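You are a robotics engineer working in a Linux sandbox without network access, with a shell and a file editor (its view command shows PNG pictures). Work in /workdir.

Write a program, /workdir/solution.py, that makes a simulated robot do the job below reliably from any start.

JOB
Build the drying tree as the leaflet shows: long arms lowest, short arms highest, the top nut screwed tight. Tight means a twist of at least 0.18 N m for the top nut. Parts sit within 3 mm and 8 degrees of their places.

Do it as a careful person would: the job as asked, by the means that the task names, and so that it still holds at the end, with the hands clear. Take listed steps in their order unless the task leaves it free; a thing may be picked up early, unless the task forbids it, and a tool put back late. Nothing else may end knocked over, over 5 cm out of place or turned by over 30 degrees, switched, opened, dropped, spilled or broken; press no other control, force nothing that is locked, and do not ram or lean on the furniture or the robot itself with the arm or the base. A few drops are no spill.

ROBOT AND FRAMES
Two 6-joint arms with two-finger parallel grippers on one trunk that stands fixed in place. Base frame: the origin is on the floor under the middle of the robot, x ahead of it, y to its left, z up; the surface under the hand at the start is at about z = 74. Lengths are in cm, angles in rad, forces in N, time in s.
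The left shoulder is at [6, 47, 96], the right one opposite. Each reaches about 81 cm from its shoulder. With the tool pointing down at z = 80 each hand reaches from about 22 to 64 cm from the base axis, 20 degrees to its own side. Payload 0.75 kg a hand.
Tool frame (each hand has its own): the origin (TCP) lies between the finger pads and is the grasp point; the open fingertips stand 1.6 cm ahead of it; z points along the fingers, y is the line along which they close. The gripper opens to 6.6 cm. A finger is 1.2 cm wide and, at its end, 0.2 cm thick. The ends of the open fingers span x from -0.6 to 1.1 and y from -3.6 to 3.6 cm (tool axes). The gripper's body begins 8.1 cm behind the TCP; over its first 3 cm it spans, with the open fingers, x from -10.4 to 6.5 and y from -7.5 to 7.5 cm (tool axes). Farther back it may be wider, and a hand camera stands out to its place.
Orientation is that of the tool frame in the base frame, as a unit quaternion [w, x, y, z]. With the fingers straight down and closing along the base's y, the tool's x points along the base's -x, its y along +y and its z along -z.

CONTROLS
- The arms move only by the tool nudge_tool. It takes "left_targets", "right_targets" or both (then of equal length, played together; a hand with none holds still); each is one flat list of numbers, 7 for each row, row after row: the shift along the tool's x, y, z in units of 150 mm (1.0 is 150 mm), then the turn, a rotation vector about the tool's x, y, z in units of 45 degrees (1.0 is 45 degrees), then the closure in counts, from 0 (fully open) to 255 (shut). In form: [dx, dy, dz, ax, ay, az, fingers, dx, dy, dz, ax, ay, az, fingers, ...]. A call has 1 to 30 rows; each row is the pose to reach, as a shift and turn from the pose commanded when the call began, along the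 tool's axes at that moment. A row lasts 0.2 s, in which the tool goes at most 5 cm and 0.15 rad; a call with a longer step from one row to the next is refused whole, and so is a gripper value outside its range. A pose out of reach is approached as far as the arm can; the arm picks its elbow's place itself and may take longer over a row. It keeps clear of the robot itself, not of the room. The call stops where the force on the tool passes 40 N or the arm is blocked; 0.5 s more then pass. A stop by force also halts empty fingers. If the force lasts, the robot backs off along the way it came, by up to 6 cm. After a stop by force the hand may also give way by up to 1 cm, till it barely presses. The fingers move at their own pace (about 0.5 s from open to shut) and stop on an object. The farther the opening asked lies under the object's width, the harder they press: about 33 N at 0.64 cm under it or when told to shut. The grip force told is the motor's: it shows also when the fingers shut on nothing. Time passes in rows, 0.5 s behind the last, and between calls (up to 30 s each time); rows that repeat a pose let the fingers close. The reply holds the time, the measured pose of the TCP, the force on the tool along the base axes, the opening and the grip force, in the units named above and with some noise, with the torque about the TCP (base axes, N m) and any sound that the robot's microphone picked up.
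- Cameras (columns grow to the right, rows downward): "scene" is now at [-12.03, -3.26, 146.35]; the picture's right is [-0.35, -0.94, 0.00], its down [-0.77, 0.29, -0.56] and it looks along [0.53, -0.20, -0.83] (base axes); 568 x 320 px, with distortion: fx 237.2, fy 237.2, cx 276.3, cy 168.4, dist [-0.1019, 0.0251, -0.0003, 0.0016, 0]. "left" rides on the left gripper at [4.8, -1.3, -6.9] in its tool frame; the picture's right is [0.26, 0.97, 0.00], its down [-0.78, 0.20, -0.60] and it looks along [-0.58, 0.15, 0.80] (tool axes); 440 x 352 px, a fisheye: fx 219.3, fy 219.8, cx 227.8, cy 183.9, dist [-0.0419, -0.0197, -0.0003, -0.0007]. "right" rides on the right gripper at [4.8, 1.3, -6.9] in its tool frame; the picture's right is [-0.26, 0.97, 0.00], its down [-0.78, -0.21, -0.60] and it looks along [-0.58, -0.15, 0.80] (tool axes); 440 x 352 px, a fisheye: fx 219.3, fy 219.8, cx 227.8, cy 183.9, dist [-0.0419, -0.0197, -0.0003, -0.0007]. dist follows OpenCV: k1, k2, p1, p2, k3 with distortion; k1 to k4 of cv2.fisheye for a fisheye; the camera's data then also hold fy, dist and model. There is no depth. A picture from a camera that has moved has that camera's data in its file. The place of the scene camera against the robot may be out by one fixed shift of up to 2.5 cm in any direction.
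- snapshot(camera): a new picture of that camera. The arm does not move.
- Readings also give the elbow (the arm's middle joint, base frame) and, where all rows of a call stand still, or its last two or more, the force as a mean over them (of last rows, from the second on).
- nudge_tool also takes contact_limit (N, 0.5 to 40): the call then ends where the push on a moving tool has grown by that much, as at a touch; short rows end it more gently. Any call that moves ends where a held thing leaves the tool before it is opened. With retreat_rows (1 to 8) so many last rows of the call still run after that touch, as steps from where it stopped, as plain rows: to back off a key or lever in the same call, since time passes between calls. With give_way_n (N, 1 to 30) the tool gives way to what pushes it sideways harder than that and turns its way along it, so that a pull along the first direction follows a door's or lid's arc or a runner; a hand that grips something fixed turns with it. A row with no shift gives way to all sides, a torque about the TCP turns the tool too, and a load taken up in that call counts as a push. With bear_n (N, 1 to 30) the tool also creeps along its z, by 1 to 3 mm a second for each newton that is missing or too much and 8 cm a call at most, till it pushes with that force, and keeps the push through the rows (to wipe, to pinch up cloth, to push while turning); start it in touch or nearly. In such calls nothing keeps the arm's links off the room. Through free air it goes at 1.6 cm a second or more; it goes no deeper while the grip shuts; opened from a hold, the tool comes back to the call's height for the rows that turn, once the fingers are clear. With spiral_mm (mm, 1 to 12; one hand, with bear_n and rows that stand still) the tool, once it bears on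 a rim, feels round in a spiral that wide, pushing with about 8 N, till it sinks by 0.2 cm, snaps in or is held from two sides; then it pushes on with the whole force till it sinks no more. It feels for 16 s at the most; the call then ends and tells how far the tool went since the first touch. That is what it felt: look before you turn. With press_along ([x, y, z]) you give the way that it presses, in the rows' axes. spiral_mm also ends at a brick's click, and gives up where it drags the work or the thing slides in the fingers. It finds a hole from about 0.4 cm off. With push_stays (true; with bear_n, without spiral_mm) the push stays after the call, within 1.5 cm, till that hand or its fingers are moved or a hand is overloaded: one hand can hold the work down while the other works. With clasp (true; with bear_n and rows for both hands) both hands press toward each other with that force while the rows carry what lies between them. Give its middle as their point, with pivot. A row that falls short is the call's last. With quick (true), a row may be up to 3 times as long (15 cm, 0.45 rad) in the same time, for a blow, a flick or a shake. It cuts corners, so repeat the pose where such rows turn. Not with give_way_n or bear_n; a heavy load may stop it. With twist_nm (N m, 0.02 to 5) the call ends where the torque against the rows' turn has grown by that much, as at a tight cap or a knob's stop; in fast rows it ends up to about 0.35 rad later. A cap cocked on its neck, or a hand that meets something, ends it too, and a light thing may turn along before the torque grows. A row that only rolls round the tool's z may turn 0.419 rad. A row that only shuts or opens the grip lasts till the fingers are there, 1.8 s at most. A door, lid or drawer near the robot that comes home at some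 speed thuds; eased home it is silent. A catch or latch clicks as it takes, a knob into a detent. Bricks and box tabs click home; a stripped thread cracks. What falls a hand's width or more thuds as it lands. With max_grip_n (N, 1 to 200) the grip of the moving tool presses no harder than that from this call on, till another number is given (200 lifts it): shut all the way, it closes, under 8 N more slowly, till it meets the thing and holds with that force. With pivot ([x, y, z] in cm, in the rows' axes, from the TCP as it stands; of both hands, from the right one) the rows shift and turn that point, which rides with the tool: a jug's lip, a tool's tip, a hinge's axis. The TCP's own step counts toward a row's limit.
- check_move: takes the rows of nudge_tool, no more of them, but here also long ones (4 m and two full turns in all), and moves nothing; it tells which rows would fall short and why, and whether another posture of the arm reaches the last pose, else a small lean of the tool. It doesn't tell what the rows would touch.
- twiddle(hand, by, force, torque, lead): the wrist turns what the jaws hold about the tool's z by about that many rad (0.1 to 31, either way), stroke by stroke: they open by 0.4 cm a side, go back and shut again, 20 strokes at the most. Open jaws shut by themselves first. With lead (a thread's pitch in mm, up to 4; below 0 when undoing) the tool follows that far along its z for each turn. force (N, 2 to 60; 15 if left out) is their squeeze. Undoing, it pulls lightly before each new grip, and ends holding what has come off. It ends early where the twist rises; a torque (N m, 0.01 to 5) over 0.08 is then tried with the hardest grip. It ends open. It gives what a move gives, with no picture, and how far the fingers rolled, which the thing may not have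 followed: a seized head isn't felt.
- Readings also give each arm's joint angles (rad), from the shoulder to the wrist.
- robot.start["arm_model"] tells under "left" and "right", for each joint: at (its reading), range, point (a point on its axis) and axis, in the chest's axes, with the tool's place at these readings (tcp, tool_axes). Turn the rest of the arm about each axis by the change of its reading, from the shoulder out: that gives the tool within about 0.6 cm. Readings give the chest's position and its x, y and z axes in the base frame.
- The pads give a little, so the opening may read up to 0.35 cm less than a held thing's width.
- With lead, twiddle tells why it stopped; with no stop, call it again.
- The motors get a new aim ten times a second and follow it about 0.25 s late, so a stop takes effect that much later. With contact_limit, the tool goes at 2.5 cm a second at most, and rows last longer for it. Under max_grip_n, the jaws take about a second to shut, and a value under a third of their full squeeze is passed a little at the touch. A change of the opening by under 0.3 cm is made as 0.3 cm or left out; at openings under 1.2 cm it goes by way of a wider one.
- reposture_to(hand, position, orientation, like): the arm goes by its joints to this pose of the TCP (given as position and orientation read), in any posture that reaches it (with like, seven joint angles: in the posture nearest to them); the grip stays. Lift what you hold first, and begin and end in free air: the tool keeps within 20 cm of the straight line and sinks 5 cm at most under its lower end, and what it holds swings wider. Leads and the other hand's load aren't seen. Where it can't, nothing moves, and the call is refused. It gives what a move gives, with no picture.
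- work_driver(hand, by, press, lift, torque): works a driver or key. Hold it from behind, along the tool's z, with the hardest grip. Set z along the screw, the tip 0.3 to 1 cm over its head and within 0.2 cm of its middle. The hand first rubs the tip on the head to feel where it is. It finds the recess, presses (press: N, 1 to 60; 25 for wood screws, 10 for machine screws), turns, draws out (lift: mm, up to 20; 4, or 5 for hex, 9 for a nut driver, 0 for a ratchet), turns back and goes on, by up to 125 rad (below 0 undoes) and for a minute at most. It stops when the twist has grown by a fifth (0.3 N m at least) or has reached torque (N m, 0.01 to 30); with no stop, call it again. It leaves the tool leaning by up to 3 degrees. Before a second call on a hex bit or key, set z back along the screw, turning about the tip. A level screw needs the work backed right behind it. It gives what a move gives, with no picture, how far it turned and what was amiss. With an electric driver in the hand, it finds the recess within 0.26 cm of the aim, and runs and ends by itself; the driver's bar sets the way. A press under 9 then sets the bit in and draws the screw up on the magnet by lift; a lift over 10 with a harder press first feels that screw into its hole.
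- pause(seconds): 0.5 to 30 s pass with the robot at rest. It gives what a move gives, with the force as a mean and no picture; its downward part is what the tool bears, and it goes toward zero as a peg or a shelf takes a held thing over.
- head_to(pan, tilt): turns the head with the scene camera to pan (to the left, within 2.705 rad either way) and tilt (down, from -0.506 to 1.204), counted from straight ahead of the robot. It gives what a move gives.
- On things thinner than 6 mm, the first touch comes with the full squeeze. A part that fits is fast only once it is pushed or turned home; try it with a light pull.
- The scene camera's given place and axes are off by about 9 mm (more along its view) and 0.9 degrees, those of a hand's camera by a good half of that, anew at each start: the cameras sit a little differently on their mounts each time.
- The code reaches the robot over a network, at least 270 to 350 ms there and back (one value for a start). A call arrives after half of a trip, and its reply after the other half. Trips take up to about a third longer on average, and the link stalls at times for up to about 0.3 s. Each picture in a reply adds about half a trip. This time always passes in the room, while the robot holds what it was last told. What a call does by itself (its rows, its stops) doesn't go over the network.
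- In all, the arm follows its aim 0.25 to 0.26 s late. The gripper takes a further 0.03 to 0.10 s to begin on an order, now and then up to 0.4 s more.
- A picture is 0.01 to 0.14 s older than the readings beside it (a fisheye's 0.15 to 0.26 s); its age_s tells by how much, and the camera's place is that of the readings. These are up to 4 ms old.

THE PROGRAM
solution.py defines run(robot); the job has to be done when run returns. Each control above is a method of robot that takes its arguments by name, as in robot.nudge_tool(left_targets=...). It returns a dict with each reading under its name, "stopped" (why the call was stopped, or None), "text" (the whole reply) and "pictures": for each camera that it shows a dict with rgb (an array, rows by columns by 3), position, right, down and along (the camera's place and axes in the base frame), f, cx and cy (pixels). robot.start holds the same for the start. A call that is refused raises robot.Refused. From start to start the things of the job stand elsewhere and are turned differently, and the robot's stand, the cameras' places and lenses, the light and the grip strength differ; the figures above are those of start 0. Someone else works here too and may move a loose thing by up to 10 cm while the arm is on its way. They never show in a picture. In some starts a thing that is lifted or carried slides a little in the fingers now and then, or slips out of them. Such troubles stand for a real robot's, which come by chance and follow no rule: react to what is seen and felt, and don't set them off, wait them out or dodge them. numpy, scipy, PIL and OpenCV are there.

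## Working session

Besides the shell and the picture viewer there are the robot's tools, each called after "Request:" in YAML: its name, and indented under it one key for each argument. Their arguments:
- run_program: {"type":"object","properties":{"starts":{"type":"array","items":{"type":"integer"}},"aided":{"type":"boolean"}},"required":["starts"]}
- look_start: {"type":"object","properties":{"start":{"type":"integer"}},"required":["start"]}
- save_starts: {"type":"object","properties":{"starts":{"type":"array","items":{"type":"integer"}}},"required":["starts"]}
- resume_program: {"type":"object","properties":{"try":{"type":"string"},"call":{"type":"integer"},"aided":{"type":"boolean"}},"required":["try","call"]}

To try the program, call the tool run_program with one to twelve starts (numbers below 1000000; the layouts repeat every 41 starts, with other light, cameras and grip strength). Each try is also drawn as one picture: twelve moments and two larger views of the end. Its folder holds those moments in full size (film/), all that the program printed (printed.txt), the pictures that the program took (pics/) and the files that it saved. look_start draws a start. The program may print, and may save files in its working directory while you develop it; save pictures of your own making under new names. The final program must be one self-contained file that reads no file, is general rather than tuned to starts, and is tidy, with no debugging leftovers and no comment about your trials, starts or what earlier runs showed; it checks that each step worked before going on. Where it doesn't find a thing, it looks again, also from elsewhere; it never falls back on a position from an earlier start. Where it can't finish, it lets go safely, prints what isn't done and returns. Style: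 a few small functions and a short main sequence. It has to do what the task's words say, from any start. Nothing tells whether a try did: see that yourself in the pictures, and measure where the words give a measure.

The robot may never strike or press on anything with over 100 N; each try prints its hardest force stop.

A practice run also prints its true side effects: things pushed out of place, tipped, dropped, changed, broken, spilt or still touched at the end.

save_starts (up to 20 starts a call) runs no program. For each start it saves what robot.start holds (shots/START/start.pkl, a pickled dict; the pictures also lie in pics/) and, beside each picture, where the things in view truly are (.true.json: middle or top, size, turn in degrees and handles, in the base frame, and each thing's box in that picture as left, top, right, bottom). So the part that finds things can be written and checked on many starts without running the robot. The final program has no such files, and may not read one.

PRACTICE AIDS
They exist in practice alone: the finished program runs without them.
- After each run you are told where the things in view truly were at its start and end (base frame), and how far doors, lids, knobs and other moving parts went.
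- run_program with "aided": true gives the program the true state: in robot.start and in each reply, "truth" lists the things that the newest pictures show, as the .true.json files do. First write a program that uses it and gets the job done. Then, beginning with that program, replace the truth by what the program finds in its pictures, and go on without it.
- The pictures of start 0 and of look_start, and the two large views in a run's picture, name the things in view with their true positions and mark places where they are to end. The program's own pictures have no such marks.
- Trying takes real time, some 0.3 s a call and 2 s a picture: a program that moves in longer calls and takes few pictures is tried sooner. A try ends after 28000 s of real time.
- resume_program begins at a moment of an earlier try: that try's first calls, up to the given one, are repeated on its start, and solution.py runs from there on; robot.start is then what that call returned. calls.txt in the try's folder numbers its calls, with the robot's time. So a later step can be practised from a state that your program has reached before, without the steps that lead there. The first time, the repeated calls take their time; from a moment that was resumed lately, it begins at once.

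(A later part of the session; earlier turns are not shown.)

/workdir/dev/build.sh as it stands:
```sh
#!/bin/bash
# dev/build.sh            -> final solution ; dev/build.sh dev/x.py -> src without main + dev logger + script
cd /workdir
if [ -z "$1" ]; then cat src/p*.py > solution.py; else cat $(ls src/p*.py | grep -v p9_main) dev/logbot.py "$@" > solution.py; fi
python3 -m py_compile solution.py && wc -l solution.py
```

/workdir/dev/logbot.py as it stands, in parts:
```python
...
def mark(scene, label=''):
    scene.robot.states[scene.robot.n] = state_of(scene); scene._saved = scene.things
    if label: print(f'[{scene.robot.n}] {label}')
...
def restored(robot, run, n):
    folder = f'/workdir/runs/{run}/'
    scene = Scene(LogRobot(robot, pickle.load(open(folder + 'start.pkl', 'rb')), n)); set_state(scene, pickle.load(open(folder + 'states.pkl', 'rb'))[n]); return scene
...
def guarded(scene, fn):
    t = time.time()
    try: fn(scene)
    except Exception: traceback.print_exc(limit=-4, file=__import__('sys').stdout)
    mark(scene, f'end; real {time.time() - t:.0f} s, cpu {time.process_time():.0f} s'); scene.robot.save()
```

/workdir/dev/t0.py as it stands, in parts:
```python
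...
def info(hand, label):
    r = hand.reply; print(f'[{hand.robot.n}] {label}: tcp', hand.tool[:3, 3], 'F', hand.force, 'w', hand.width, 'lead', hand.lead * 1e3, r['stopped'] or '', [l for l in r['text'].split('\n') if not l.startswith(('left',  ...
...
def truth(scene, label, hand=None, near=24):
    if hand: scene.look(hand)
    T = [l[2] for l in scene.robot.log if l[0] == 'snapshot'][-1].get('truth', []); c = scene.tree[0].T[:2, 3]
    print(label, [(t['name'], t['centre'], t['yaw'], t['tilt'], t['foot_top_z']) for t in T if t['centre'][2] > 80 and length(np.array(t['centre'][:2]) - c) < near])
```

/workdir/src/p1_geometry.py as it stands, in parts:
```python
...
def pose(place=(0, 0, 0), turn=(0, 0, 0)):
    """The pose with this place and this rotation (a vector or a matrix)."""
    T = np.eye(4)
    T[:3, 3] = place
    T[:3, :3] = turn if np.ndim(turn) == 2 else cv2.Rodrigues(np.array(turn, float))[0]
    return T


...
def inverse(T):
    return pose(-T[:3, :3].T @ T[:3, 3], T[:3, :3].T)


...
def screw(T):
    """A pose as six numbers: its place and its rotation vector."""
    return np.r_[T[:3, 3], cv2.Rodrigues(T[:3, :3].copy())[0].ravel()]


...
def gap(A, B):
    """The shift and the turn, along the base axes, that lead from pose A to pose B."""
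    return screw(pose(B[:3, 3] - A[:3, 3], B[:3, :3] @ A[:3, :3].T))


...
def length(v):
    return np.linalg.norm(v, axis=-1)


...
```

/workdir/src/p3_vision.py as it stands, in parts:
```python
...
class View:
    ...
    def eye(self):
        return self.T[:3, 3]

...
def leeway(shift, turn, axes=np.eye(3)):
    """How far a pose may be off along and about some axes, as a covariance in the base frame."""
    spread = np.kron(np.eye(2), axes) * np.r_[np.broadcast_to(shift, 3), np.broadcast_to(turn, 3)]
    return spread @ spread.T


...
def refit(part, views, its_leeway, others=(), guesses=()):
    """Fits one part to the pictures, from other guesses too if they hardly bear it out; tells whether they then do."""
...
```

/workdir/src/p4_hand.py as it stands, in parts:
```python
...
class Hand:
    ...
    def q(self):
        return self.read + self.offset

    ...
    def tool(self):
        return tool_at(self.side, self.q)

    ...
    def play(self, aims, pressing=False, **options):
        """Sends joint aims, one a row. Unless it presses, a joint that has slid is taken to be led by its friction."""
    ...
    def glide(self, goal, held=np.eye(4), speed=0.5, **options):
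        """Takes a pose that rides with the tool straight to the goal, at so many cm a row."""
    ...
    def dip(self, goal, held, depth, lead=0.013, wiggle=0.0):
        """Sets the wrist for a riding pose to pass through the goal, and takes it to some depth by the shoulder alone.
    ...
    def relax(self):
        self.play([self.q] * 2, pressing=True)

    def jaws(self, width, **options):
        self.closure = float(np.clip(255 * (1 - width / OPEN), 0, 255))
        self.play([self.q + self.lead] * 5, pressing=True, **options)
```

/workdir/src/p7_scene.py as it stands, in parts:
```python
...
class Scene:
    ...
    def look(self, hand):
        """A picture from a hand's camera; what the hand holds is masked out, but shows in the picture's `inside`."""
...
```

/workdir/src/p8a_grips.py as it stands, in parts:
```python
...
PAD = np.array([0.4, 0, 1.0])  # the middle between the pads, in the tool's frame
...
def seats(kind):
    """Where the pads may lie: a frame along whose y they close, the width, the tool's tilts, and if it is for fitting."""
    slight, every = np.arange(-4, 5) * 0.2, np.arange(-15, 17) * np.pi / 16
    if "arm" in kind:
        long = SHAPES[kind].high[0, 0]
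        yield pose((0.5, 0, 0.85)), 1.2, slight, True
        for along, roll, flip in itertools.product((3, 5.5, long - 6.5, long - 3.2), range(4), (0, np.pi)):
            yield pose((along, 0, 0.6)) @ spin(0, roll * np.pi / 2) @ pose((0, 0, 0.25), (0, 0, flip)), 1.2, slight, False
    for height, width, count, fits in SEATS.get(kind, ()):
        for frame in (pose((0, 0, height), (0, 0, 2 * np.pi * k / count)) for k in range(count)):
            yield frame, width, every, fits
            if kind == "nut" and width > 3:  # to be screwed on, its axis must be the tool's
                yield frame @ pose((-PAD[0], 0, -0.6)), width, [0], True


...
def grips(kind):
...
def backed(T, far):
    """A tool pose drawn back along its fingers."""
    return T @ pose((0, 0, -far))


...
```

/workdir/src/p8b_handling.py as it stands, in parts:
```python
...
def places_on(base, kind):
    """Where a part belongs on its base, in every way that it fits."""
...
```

View /workdir/runs/028_start40/film.png

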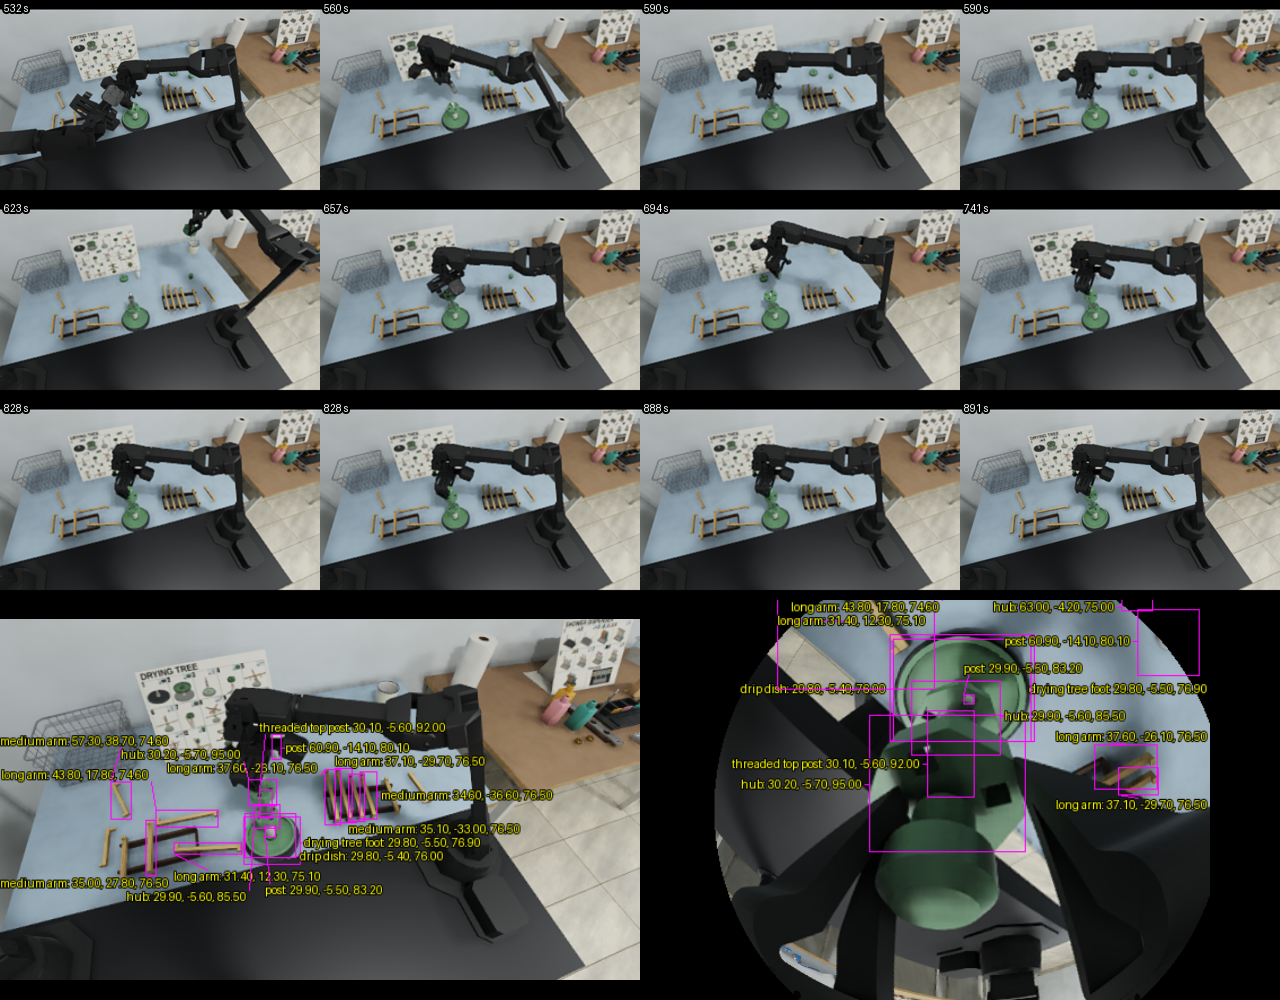

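```bash
cd /workdir
python3 - <<'EOF'
def sub(path, old, new, count=1):
    s=open(path).read(); assert old in s,(path,old); open(path,'w').write(s.replace(old,new,count))
sub('/workdir/src/p8a_grips.py','pose((-PAD[0], 0, -0.6))','pose((-PAD[0], 0, -0.25))')
EOF
cat > dev/t1.py <<'EOF'
ROLL = np.eye(6)[5]
def roll(hand, to, step, **options):
    start = hand.q + hand.lead; far = to - start[5]; n = int(np.ceil(abs(far) / step))
    return hand.play([start + ROLL * far * k / n for k in [*range(1, n + 1), n]], pressing=True, **options)
def test(scene):
    L, R = scene.hands; top = scene.parts[8]; nut = R.held; hold = next(g.hold for g in grips('nut') if g.fits)
    goal = min([top.T @ p for p in places_on(top, 'nut')], key=lambda g: length(gap(g, nut.T)[3:])); h = .83
    tz = lambda: np.array(R.reply['right_torque']) @ R.tool[:3, 2]
    R.held = None; R.jaws(0, max_grip_n=8)
    for k in range(11):
        q0 = R.q[5]; done = not roll(R, 2.7, .4, twist_nm=.12); h -= (R.q[5] - q0) * .125 / 2 / np.pi
        info(R, f'stroke {k} turned {R.q[5] - q0:.2f} tz {tz():.2f} gf {R.reply["right_grip_force"]} reckoned {h:.2f} t={R.reply["clock"]} off {screw(inverse(goal) @ R.tool)[:3]}')
        R.relax(); R.jaws(4.3); roll(R, -2.7 if not done else -1, .4)
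        v = scene.look(R); refit(nut, [v], leeway((.3, .3, .5), .05), scene.parts); print('   nut at', screw(inverse(goal) @ nut.T) * [10, 10, 10, 57, 57, 57], nut.share)
        want = pose((*nut.T[:2, 3], goal[2, 3] + max(h, 0) + 3.3), R.tool[:3, :3])
        for _ in range(3):
            if length(gap(R.tool, want)[:3]) < .15: break
            R.dip(want, np.eye(4), 0)
        print('   centred', gap(R.tool, want)[:3] * 10)
        if done: break
        R.jaws(0)
    mark(scene, 'seated'); R.jaws(0, max_grip_n=200); info(R, 'hard')
    for lead in [.02] * 4 + [.03] * 6 + [.04] * 5:
        q0 = R.q[5]; R.play([R.q + R.lead * (1 - ROLL) + ROLL * lead] * 4, pressing=True); print(f'lead {lead} moved {R.q[5] - q0:.3f} left {R.lead[5]:.3f} tz {tz():.2f}', R.reply.get('right_mean torque'))
    info(R, 'end'); R.relax(); R.jaws(4.5); R.glide(backed(R.tool, 3.5)); truth(scene, 'end', R)
def run(robot): guarded(restored(robot, '028_start40', 357), test)
EOF
dev/build.sh dev/t0.py dev/t1.py
```

```text
1369 solution.py
```

Request:
resume_program:
  try: "028_start40"
  call: 357
  aided: true

```text
start 40: the program ran to its end; ended at 888 s after 84 calls; force stops 0; side effects: none; picture: runs/029_start40/film.png
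truly, at the start (base frame, cm): drying tree foot middle [42.0, -8.5, 76.9], turned 88.0 degrees; drip dish middle [59.8, 20.3, 74.8], turned 175.0 degrees; post middle [60.9, -14.1, 80.1], turned -124.0 degrees; hub middle [63.0, -4.2, 75.0], turned 110.0 degrees; long arm middle [31.4, 12.3, 75.1], turned -101.0 degrees; long arm middle [37.6, -26.1, 76.5], turned -8.0 degrees; long arm middle [43.8, 17.8, 74.6], turned -92.0 degrees; long arm middle [37.1, -29.7, 76.5], turned -8.0 degrees; post middle [53.0, -31.1, 80.1], turned -89.0 degrees; hub middle [58.5, -39.1, 75.0], turned -13.0 degrees; medium arm middle [57.3, 38.7, 74.6], turned -157.0 degrees; medium arm middle [35.1, -33.0, 76.5], turned -8.0 degrees; medium arm middle [35.0, 27.8, 76.5], turned 0.0 degrees; medium arm middle [34.6, -36.6, 76.5], turned -8.0 degrees; threaded top post middle [50.9, -26.6, 79.5], turned -67.0 degrees; hub middle [48.0, -41.1, 75.0], turned -174.0 degrees
truly, at the end (base frame, cm): drying tree foot middle [29.8, -5.5, 76.9], turned 156.0 degrees; drip dish middle [29.8, -5.4, 76.0], turned 83.0 degrees; post middle [60.9, -14.1, 80.1], turned -124.0 degrees; hub middle [63.0, -4.2, 75.0], turned 110.0 degrees; long arm middle [31.4, 12.3, 75.1], turned -101.0 degrees; long arm middle [37.6, -26.1, 76.5], turned -8.0 degrees; long arm middle [43.8, 17.8, 74.6], turned -92.0 degrees; long arm middle [37.1, -29.7, 76.5], turned -8.0 degrees; post middle [29.8, -5.5, 83.1], turned 64.0 degrees; hub middle [29.8, -5.5, 95.0], turned 152.0 degrees; medium arm middle [57.3, 38.7, 74.6], turned -157.0 degrees; medium arm middle [35.1, -33.0, 76.5], turned -8.0 degrees; medium arm middle [35.0, 27.8, 76.5], turned 0.0 degrees; medium arm middle [34.6, -36.6, 76.5], turned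 -8.0 degrees; threaded top post middle [29.8, -5.5, 92.0], turned 18.0 degrees; hub middle [29.8, -5.5, 85.5], turned 18.0 degrees
koned 0.36 t=791.9 off [0.33 0.16 3.79]: tcp [30.14 -5.49 99.79] F [-0.4 -0.9 -0.7] w 3.3 lead [-0.39 14.13 -0.96  2.17  9.49  8.93]  []
   nut at [ 1.53  1.19  3.53  0.49 -0.9  -0.21] 0.6593701642707311
   centred [-1.   -0.97 -0.21]
[400] stroke 5 turned 5.38 tz -0.12 gf 5.1 reckoned 0.25 t=811.7 off [0.28 0.16 3.6 ]: tcp [30.1  -5.51 99.6 ] F [-0.3 -0.2  0.9] w 3.25 lead [ 0.34 13.63 -2.95 -0.7  10.1  13.88]  []
   nut at [ 1.4   1.53  2.42  0.46 -0.97 -0.17] 0.6156902243036552
   centred [-1.   -0.98 -0.48]
[407] stroke 6 turned 5.39 tz -0.11 gf 6.1 reckoned 0.14 t=828.7 off [0.3  0.2  3.52]: tcp [30.1  -5.47 99.52] F [-0.4 -0.5 -0.1] w 3.25 lead [-0.29 13.34 -1.59  1.56 10.25  9.21]  []
   nut at [ 1.58  1.88  1.22  1.05 -0.74 -0.12] 0.5653467553897046
   centred [-0.56 -1.    0.35]
[416] stroke 7 turned 3.87 tz 0.19 gf 7.6 reckoned 0.07 t=848.5 off [0.22 0.19 3.37]: tcp [30.04 -5.52 99.37] F [-2.6 -3.8 -1.5] w 3.36 lead [0. 0. 0. 0. 0. 0.] stopped in row 12 (right hand): the torque grew by the amount asked; the commanded pose is now the measured one ['stopped in row 12 (right hand): the torque grew by the amount asked; the commanded pose is now the measured one']
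   nut at [ 1.67  0.41  0.71 -0.32 -0.25  0.1 ] 0.6894989783874597
   centred [-0.54  0.25 -0.06]
[421] seated
[422] hard: tcp [30.15 -5.7  99.37] F [ 2.54  4.68 -0.13] w 3.22 lead [  1.38 -12.13  -1.2   -0.15   2.41  10.08]  []
lead 0.02 moved 0.004 left 0.016 tz -0.04 None
lead 0.02 moved -0.001 left 0.021 tz -0.07 None
lead 0.02 moved 0.000 left 0.020 tz -0.07 None
lead 0.02 moved 0.001 left 0.019 tz -0.02 None
lead 0.03 moved 0.014 left 0.016 tz -0.09 None
lead 0.03 moved 0.012 left 0.018 tz -0.07 None
lead 0.03 moved 0.012 left 0.018 tz -0.10 None
lead 0.03 moved 0.011 left 0.019 tz -0.09 None
lead 0.03 moved 0.012 left 0.018 tz -0.07 None
lead 0.03 moved 0.012 left 0.018 tz -0.08 None
lead 0.04 moved 0.017 left 0.023 tz -0.10 None
lead 0.04 moved 0.021 left 0.019 tz -0.08 None
lead 0.04 moved 0.016 left 0.024 tz -0.14 None
lead 0.04 moved 0.017 left 0.023 tz -0.22 None
lead 0.04 moved 0.018 left 0.022 tz -0.25 None
[437] end: tcp [30.09 -5.72 99.4 ] F [-0.3  -0.87  0.09] w 3.22 lead [ -0.34 -13.74   2.42   1.88  -4.1   21.86]  []
end [('post', [29.8, -5.5, 83.1], 64.0, 0, [77.0, 89.3]), ('hub', [29.8, -5.5, 95.0], 152.0, 0, [94.0, 96.0]), ('threaded top post', [29.8, -5.5, 92.0], 18.0, 0, [86.5, 97.4]), ('hub', [29.8, -5.5, 85.5], 18.0, 0, [84.5, 86.5])]
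[441] end; real 262 s, cpu 1 s
```

```bash
cd /workdir && ls && wc -l src/* dev/* && cat dev/build.sh
```

```text
__pycache__
dev
pics
runs
shots
solution.py
src
start0
tmp
   136 src/p1_geometry.py
   111 src/p2_shapes.py
   209 src/p3_vision.py
   146 src/p4_hand.py
    86 src/p5_calibrate.py
   139 src/p6_find.py
   193 src/p7_scene.py
   105 src/p8a_grips.py
   160 src/p8b_handling.py
    78 dev/base0.py
     5 dev/build.sh
    18 dev/c1.py
    16 dev/c2.py
    26 dev/c3.py
    31 dev/c4.py
    19 dev/c5.py
    63 dev/c6.py
    24 dev/c7.py
    25 dev/c8.py
    35 dev/c9.py
    57 dev/dims.py
    12 dev/e1.py
    36 dev/e2.py
    37 dev/e3.py
    35 dev/e4.py
    17 dev/e5.py
     6 dev/e6.py
    16 dev/fake.py
    17 dev/j1.py
     8 dev/j2.py
    15 dev/j3.py
    58 dev/lib.py
    40 dev/logbot.py
    15 dev/mont.py
    18 dev/t0.py
    26 dev/t1.py
   132 dev/vis0.py
  2170 total
#!/bin/bash
# dev/build.sh            -> final solution ; dev/build.sh dev/x.py -> src without main + dev logger + script
cd /workdir
if [ -z "$1" ]; then cat src/p*.py > solution.py; else cat $(ls src/p*.py | grep -v p9_main) dev/logbot.py "$@" > solution.py; fi
python3 -m py_compile solution.py && wc -l solution.py
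```

```bash
cd /workdir && cat src/p1_geometry.py src/p2_shapes.py
```

```text
"""Builds the drying tree: foot, dish, three storeys (post, hub, four arms) and the top nut.

Lengths are in cm and angles in rad. A pose is a 4x4 matrix in the base frame. Every part is found
by fitting its edges in the hand cameras' pictures; every move is checked against all known parts.
"""
import itertools
from collections import namedtuple
from contextlib import suppress
from copy import copy
from functools import cache, cached_property

import cv2
import numpy as np
from scipy import ndimage
from scipy.linalg import block_diag
from scipy.optimize import least_squares
from scipy.spatial.distance import cdist

TABLE = 74.0


class Trouble(Exception):
    """A step did not work."""


class NoWay(Trouble):
    """A move was not begun, as things stand in its way."""


class Lost(Trouble):
    """A part is not where it was thought to be."""

    def __init__(self, part, why):
        super().__init__(f"the {part.kind} {why}")
        self.part = part


# ------------------------------------------------------------------ poses and the arms' geometry

def pose(place=(0, 0, 0), turn=(0, 0, 0)):
    """The pose with this place and this rotation (a vector or a matrix)."""
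    T = np.eye(4)
    T[:3, 3] = place
    T[:3, :3] = turn if np.ndim(turn) == 2 else cv2.Rodrigues(np.array(turn, float))[0]
    return T


def spin(axis, angle):
    """A turn about the x (0), y (1) or z (2) axis."""
    T, i, j = np.eye(4), (axis + 1) % 3, (axis + 2) % 3
    T[i, i] = T[j, j] = np.cos(angle)
    T[j, i] = np.sin(angle)
    T[i, j] = -T[j, i]
    return T


def inverse(T):
    return pose(-T[:3, :3].T @ T[:3, 3], T[:3, :3].T)


def carry(T, points):
    return np.asarray(points, float) @ T[:3, :3].T + T[:3, 3]


def screw(T):
    """A pose as six numbers: its place and its rotation vector."""
    return np.r_[T[:3, 3], cv2.Rodrigues(T[:3, :3].copy())[0].ravel()]


def unscrew(x):
    return pose(x[:3], x[3:6])


def gap(A, B):
    """The shift and the turn, along the base axes, that lead from pose A to pose B."""
    return screw(pose(B[:3, 3] - A[:3, 3], B[:3, :3] @ A[:3, :3].T))


def raised(T, height):
    return pose((0, 0, height)) @ T


def length(v):
    return np.linalg.norm(v, axis=-1)


def unit(v):
    return v / (length(v)[..., None] + 1e-12)


DOWN = spin(1, np.pi)
MIRROR = {"right": np.eye(4), "left": np.diag([1.0, -1, 1, 1])}
SHOULDER, UPPER_ARM, FOREARM, HAND = pose((6, -47, 96)), pose((6, 0, 30)), pose((0, 0, 30)), pose((0, 0, 20))
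JOINT_LOW = np.array([-1.6, -1.2, 0.53, -2.7, 0.3, -2.95])
JOINT_HIGH = np.array([2.2, 1.17, 2.9, 2.7, 2.1, 2.95])


def links(side, q):
    """The poses of the elbow, the wrist and the tool at the joint angles q."""
    elbow = SHOULDER @ spin(2, q[0]) @ spin(1, q[1]) @ UPPER_ARM
    wrist = elbow @ spin(1, q[2]) @ FOREARM
    tool = wrist @ spin(2, q[3]) @ spin(1, q[4]) @ spin(2, q[5]) @ HAND
    return [MIRROR[side] @ T @ MIRROR[side] for T in (elbow, wrist, tool)]


def tool_at(side, q):
    return links(side, q)[2]


def joints_for(side, T):
    """The joint angles for a tool pose; the arm is left stretched where the pose is too far."""
    T = MIRROR[side] @ T @ MIRROR[side]
    wrist = T[:3, 3] - HAND[2, 3] * T[:3, 2] - SHOULDER[:3, 3]
    upper, fore, crank = length(UPPER_ARM[:3, 3]), FOREARM[2, 3], np.arctan2(UPPER_ARM[0, 3], UPPER_ARM[2, 3])
    bend = np.arccos(np.clip((wrist @ wrist - upper ** 2 - fore ** 2) / (2 * upper * fore), -1, 1))
    waist = np.arctan2(wrist[1], wrist[0])
    lean = np.arctan2(length(wrist[:2]), wrist[2]) - np.arctan2(fore * np.sin(bend), upper + fore * np.cos(bend))
    M = (spin(2, waist) @ spin(1, lean + bend)).T @ T
    return np.array([waist, lean - crank, bend + crank, np.arctan2(M[1, 2], M[0, 2]),
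                     np.arccos(np.clip(M[2, 2], -1, 1)), np.arctan2(M[2, 1], -M[2, 0])])


def joint_room(q):
    """How far the joints are from their nearest limit; below zero the posture is out of reach."""
    return min((q - JOINT_LOW).min(), (JOINT_HIGH - q).min())


def jacobian(side, q, held=np.eye(4)):
    """How a pose that rides with the tool moves with each joint (6 x 6, base axes)."""
    T = tool_at(side, q) @ held
    return np.array([gap(T, tool_at(side, q + step) @ held) for step in np.eye(6) * 1e-4]).T / 1e-4


def looking(place, heading, pitch=0.0, roll=0.0):
    """A downward tool pose whose camera faces the heading; pitch lifts its gaze."""
    return pose(place) @ spin(2, heading) @ spin(1, -pitch) @ spin(0, roll) @ DOWN


# ------------------------------------------------------------------ the shapes of the parts

def ring(radius, corners=32):
    angles = (np.arange(corners) + 0.5) * 2 * np.pi / corners
    return np.c_[np.cos(angles), np.sin(angles)] * radius / np.cos(np.pi / corners)


def square(long, wide=None, middle=(0, 0)):
    return np.array([[1, 1], [-1, 1], [-1, -1], [1, -1]]) * [long / 2, (wide or long) / 2] + middle


def layer(height, outline):
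    return np.c_[outline, np.full(len(outline), height)]


UP = np.array([0.0, 0, 1])
SLABS = np.array([spin(2, k * np.pi / 8)[:3, 0] for k in range(8)] + [UP])


class Shape:
    """Convex solids, each a stack of (height, outline), and the rims of hollows in the first one.

    A solid's bulk is where its slabs cross. Its edges are sampled: place, direction and the two faces.
    """

    def __init__(self, colour, solids, hollows=(), turns=4):
        self.colour, self.turns = colour, turns
        solids = [[layer(*level) for level in solid] for solid in solids]
        spans = [np.vstack(solid) @ SLABS.T for solid in solids]
        self.low, self.high = np.array([s.min(0) for s in spans]), np.array([s.max(0) for s in spans])
        edges = [(*edge, k) for k, solid in enumerate(solids) for edge in self.edges_of(solid)]
        for rim in (layer(*hollow) for hollow in hollows):
            edges += [(a, b, UP, unit(np.cross(UP, b - a)), False, 0) for a, b in zip(rim, np.roll(rim, -1, 0))]
        samples = [(a + (b - a) * (i + 0.5) / n, unit(b - a), *rest) for a, b, *rest in edges
                   for n in [max(1, round(length(b - a) / 0.25))] for i in range(n)]
        self.points, self.along, self.face, self.next_face, self.rounded, self.solid = map(np.array, zip(*samples))
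        self.middle = (self.points.min(0) + self.points.max(0)) / 2
        self.skin = self.points[np.unique(np.round(self.points / 0.9), axis=0, return_index=True)[1]]

    @staticmethod
    def edges_of(layers):
        sides = [unit(np.cross(np.roll(a, -1, 0) - a, b - a)) for a, b in zip(layers, layers[1:])]
        caps = np.tile(UP, (len(layers[0]), 1))
        for corners, below, above in zip(layers, [-caps] + sides, sides + [caps]):
            yield from zip(corners, np.roll(corners, -1, 0), below, above, itertools.repeat(False))
        for a, b, side in zip(layers, layers[1:], sides):
            yield from zip(a, b, np.roll(side, 1, 0), side, itertools.repeat(len(a) > 8))


def column(outline, bottom, top):
    return [(bottom, outline), (top, outline)]


def arm_shape(long):
    """Its origin is where the peg leaves the bar; the bar runs along x. Rounded edges look a little slimmer."""
    return Shape("wood", [column(square(long - 0.08, 1.12, (long / 2 - 0.6, 0)), 0.04, 1.16),
                          [(-1.8, square(0.55))] + column(square(0.9), -1.55, 0.04),
                          column(square(0.92, 0.88, (long - 1.1, 0)), 1.16, 2.07)], turns=1)


HOLES = [spin(2, k * np.pi / 2) @ pose((2.06, 0, 2.0)) for k in range(4)]
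SHAPES = {
    "foot": Shape("dark", [column(ring(8, 64), 0, 0.9) + [(1.2, ring(7.7, 64))], column(ring(1.3), 1.2, 3.0), column(square(1.2), 3.0, 5.8)]),
    "dish": Shape("green", [[(0, ring(6.6, 64)), (1.4, ring(7.1, 64))]],
                  [(1.4, ring(6.4, 64)), (1.7, ring(1.8)), (1.7, ring(1.35))], turns=0),
    "post": Shape("pale", [column(ring(1.3), 0, 7.5), column(square(1.2), 7.5, 12.3)]),
    "top post": Shape("metal", [column(ring(1.3), 0, 7.5), column(square(1.16), 7.5, 9.55), column(ring(0.4, 16), 9.55, 10.9)]),
    "hub": Shape("green", [column(ring(2.95, 8), 0, 2.0)],
                 [(2.0, square(1.24))] + [(2.0, square(0.93, 0.93, hole[:2, 3])) for hole in HOLES]),
    "nut": Shape("green", [column(ring(1.15), 0, 1.95), column(ring(1.7), 1.95, 3.15) + [(3.7, ring(1.2))]], turns=0),
    "long arm": arm_shape(18.6), "medium arm": arm_shape(15.6), "short arm": arm_shape(12.6),
}
NEEDED = {"foot": 1, "dish": 1, "post": 2, "top post": 1, "hub": 3, "nut": 1, "long arm": 4, "medium arm": 4, "short arm": 4}


class Part:
    def __init__(self, kind, T):
        self.kind, self.shape, self.T = kind, SHAPES[kind], T

    @property
    def middle(self):
        return carry(self.T, self.shape.middle)


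class Bulk:
    """The space that some parts take up."""

    def __init__(self, parts):
        self.axes, self.low, self.high = np.zeros((0, 9, 3)), np.zeros((0, 9)), np.zeros((0, 9))
        for part in parts:
            axes = SLABS @ part.T[:3, :3].T
            self.axes = np.r_[self.axes, [axes] * len(part.shape.low)]
            self.low = np.r_[self.low, part.shape.low + axes @ part.T[:3, 3]]
            self.high = np.r_[self.high, part.shape.high + axes @ part.T[:3, 3]]

    def across(self, points):
        return (points @ self.axes.reshape(-1, 3).T).reshape(len(points), *self.low.shape)

    def distance(self, points):
        """How far at least each point is from the nearest solid; below zero it is inside."""
        at = self.across(points)
        return np.maximum(self.low - at, at - self.high).max(2).min(1, initial=99)

    def hides(self, points, eye, margin):
        """Which solid, grown by the margin, stands between which point and the eye."""
        at = self.across(points)
        way = self.across(eye[None]) - at + 1e-9
        first, second = (self.low - margin - at) / way, (self.high + margin - at) / way
        return np.minimum(first, second).max(2).clip(0) < np.maximum(first, second).min(2).clip(None, 1)
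```

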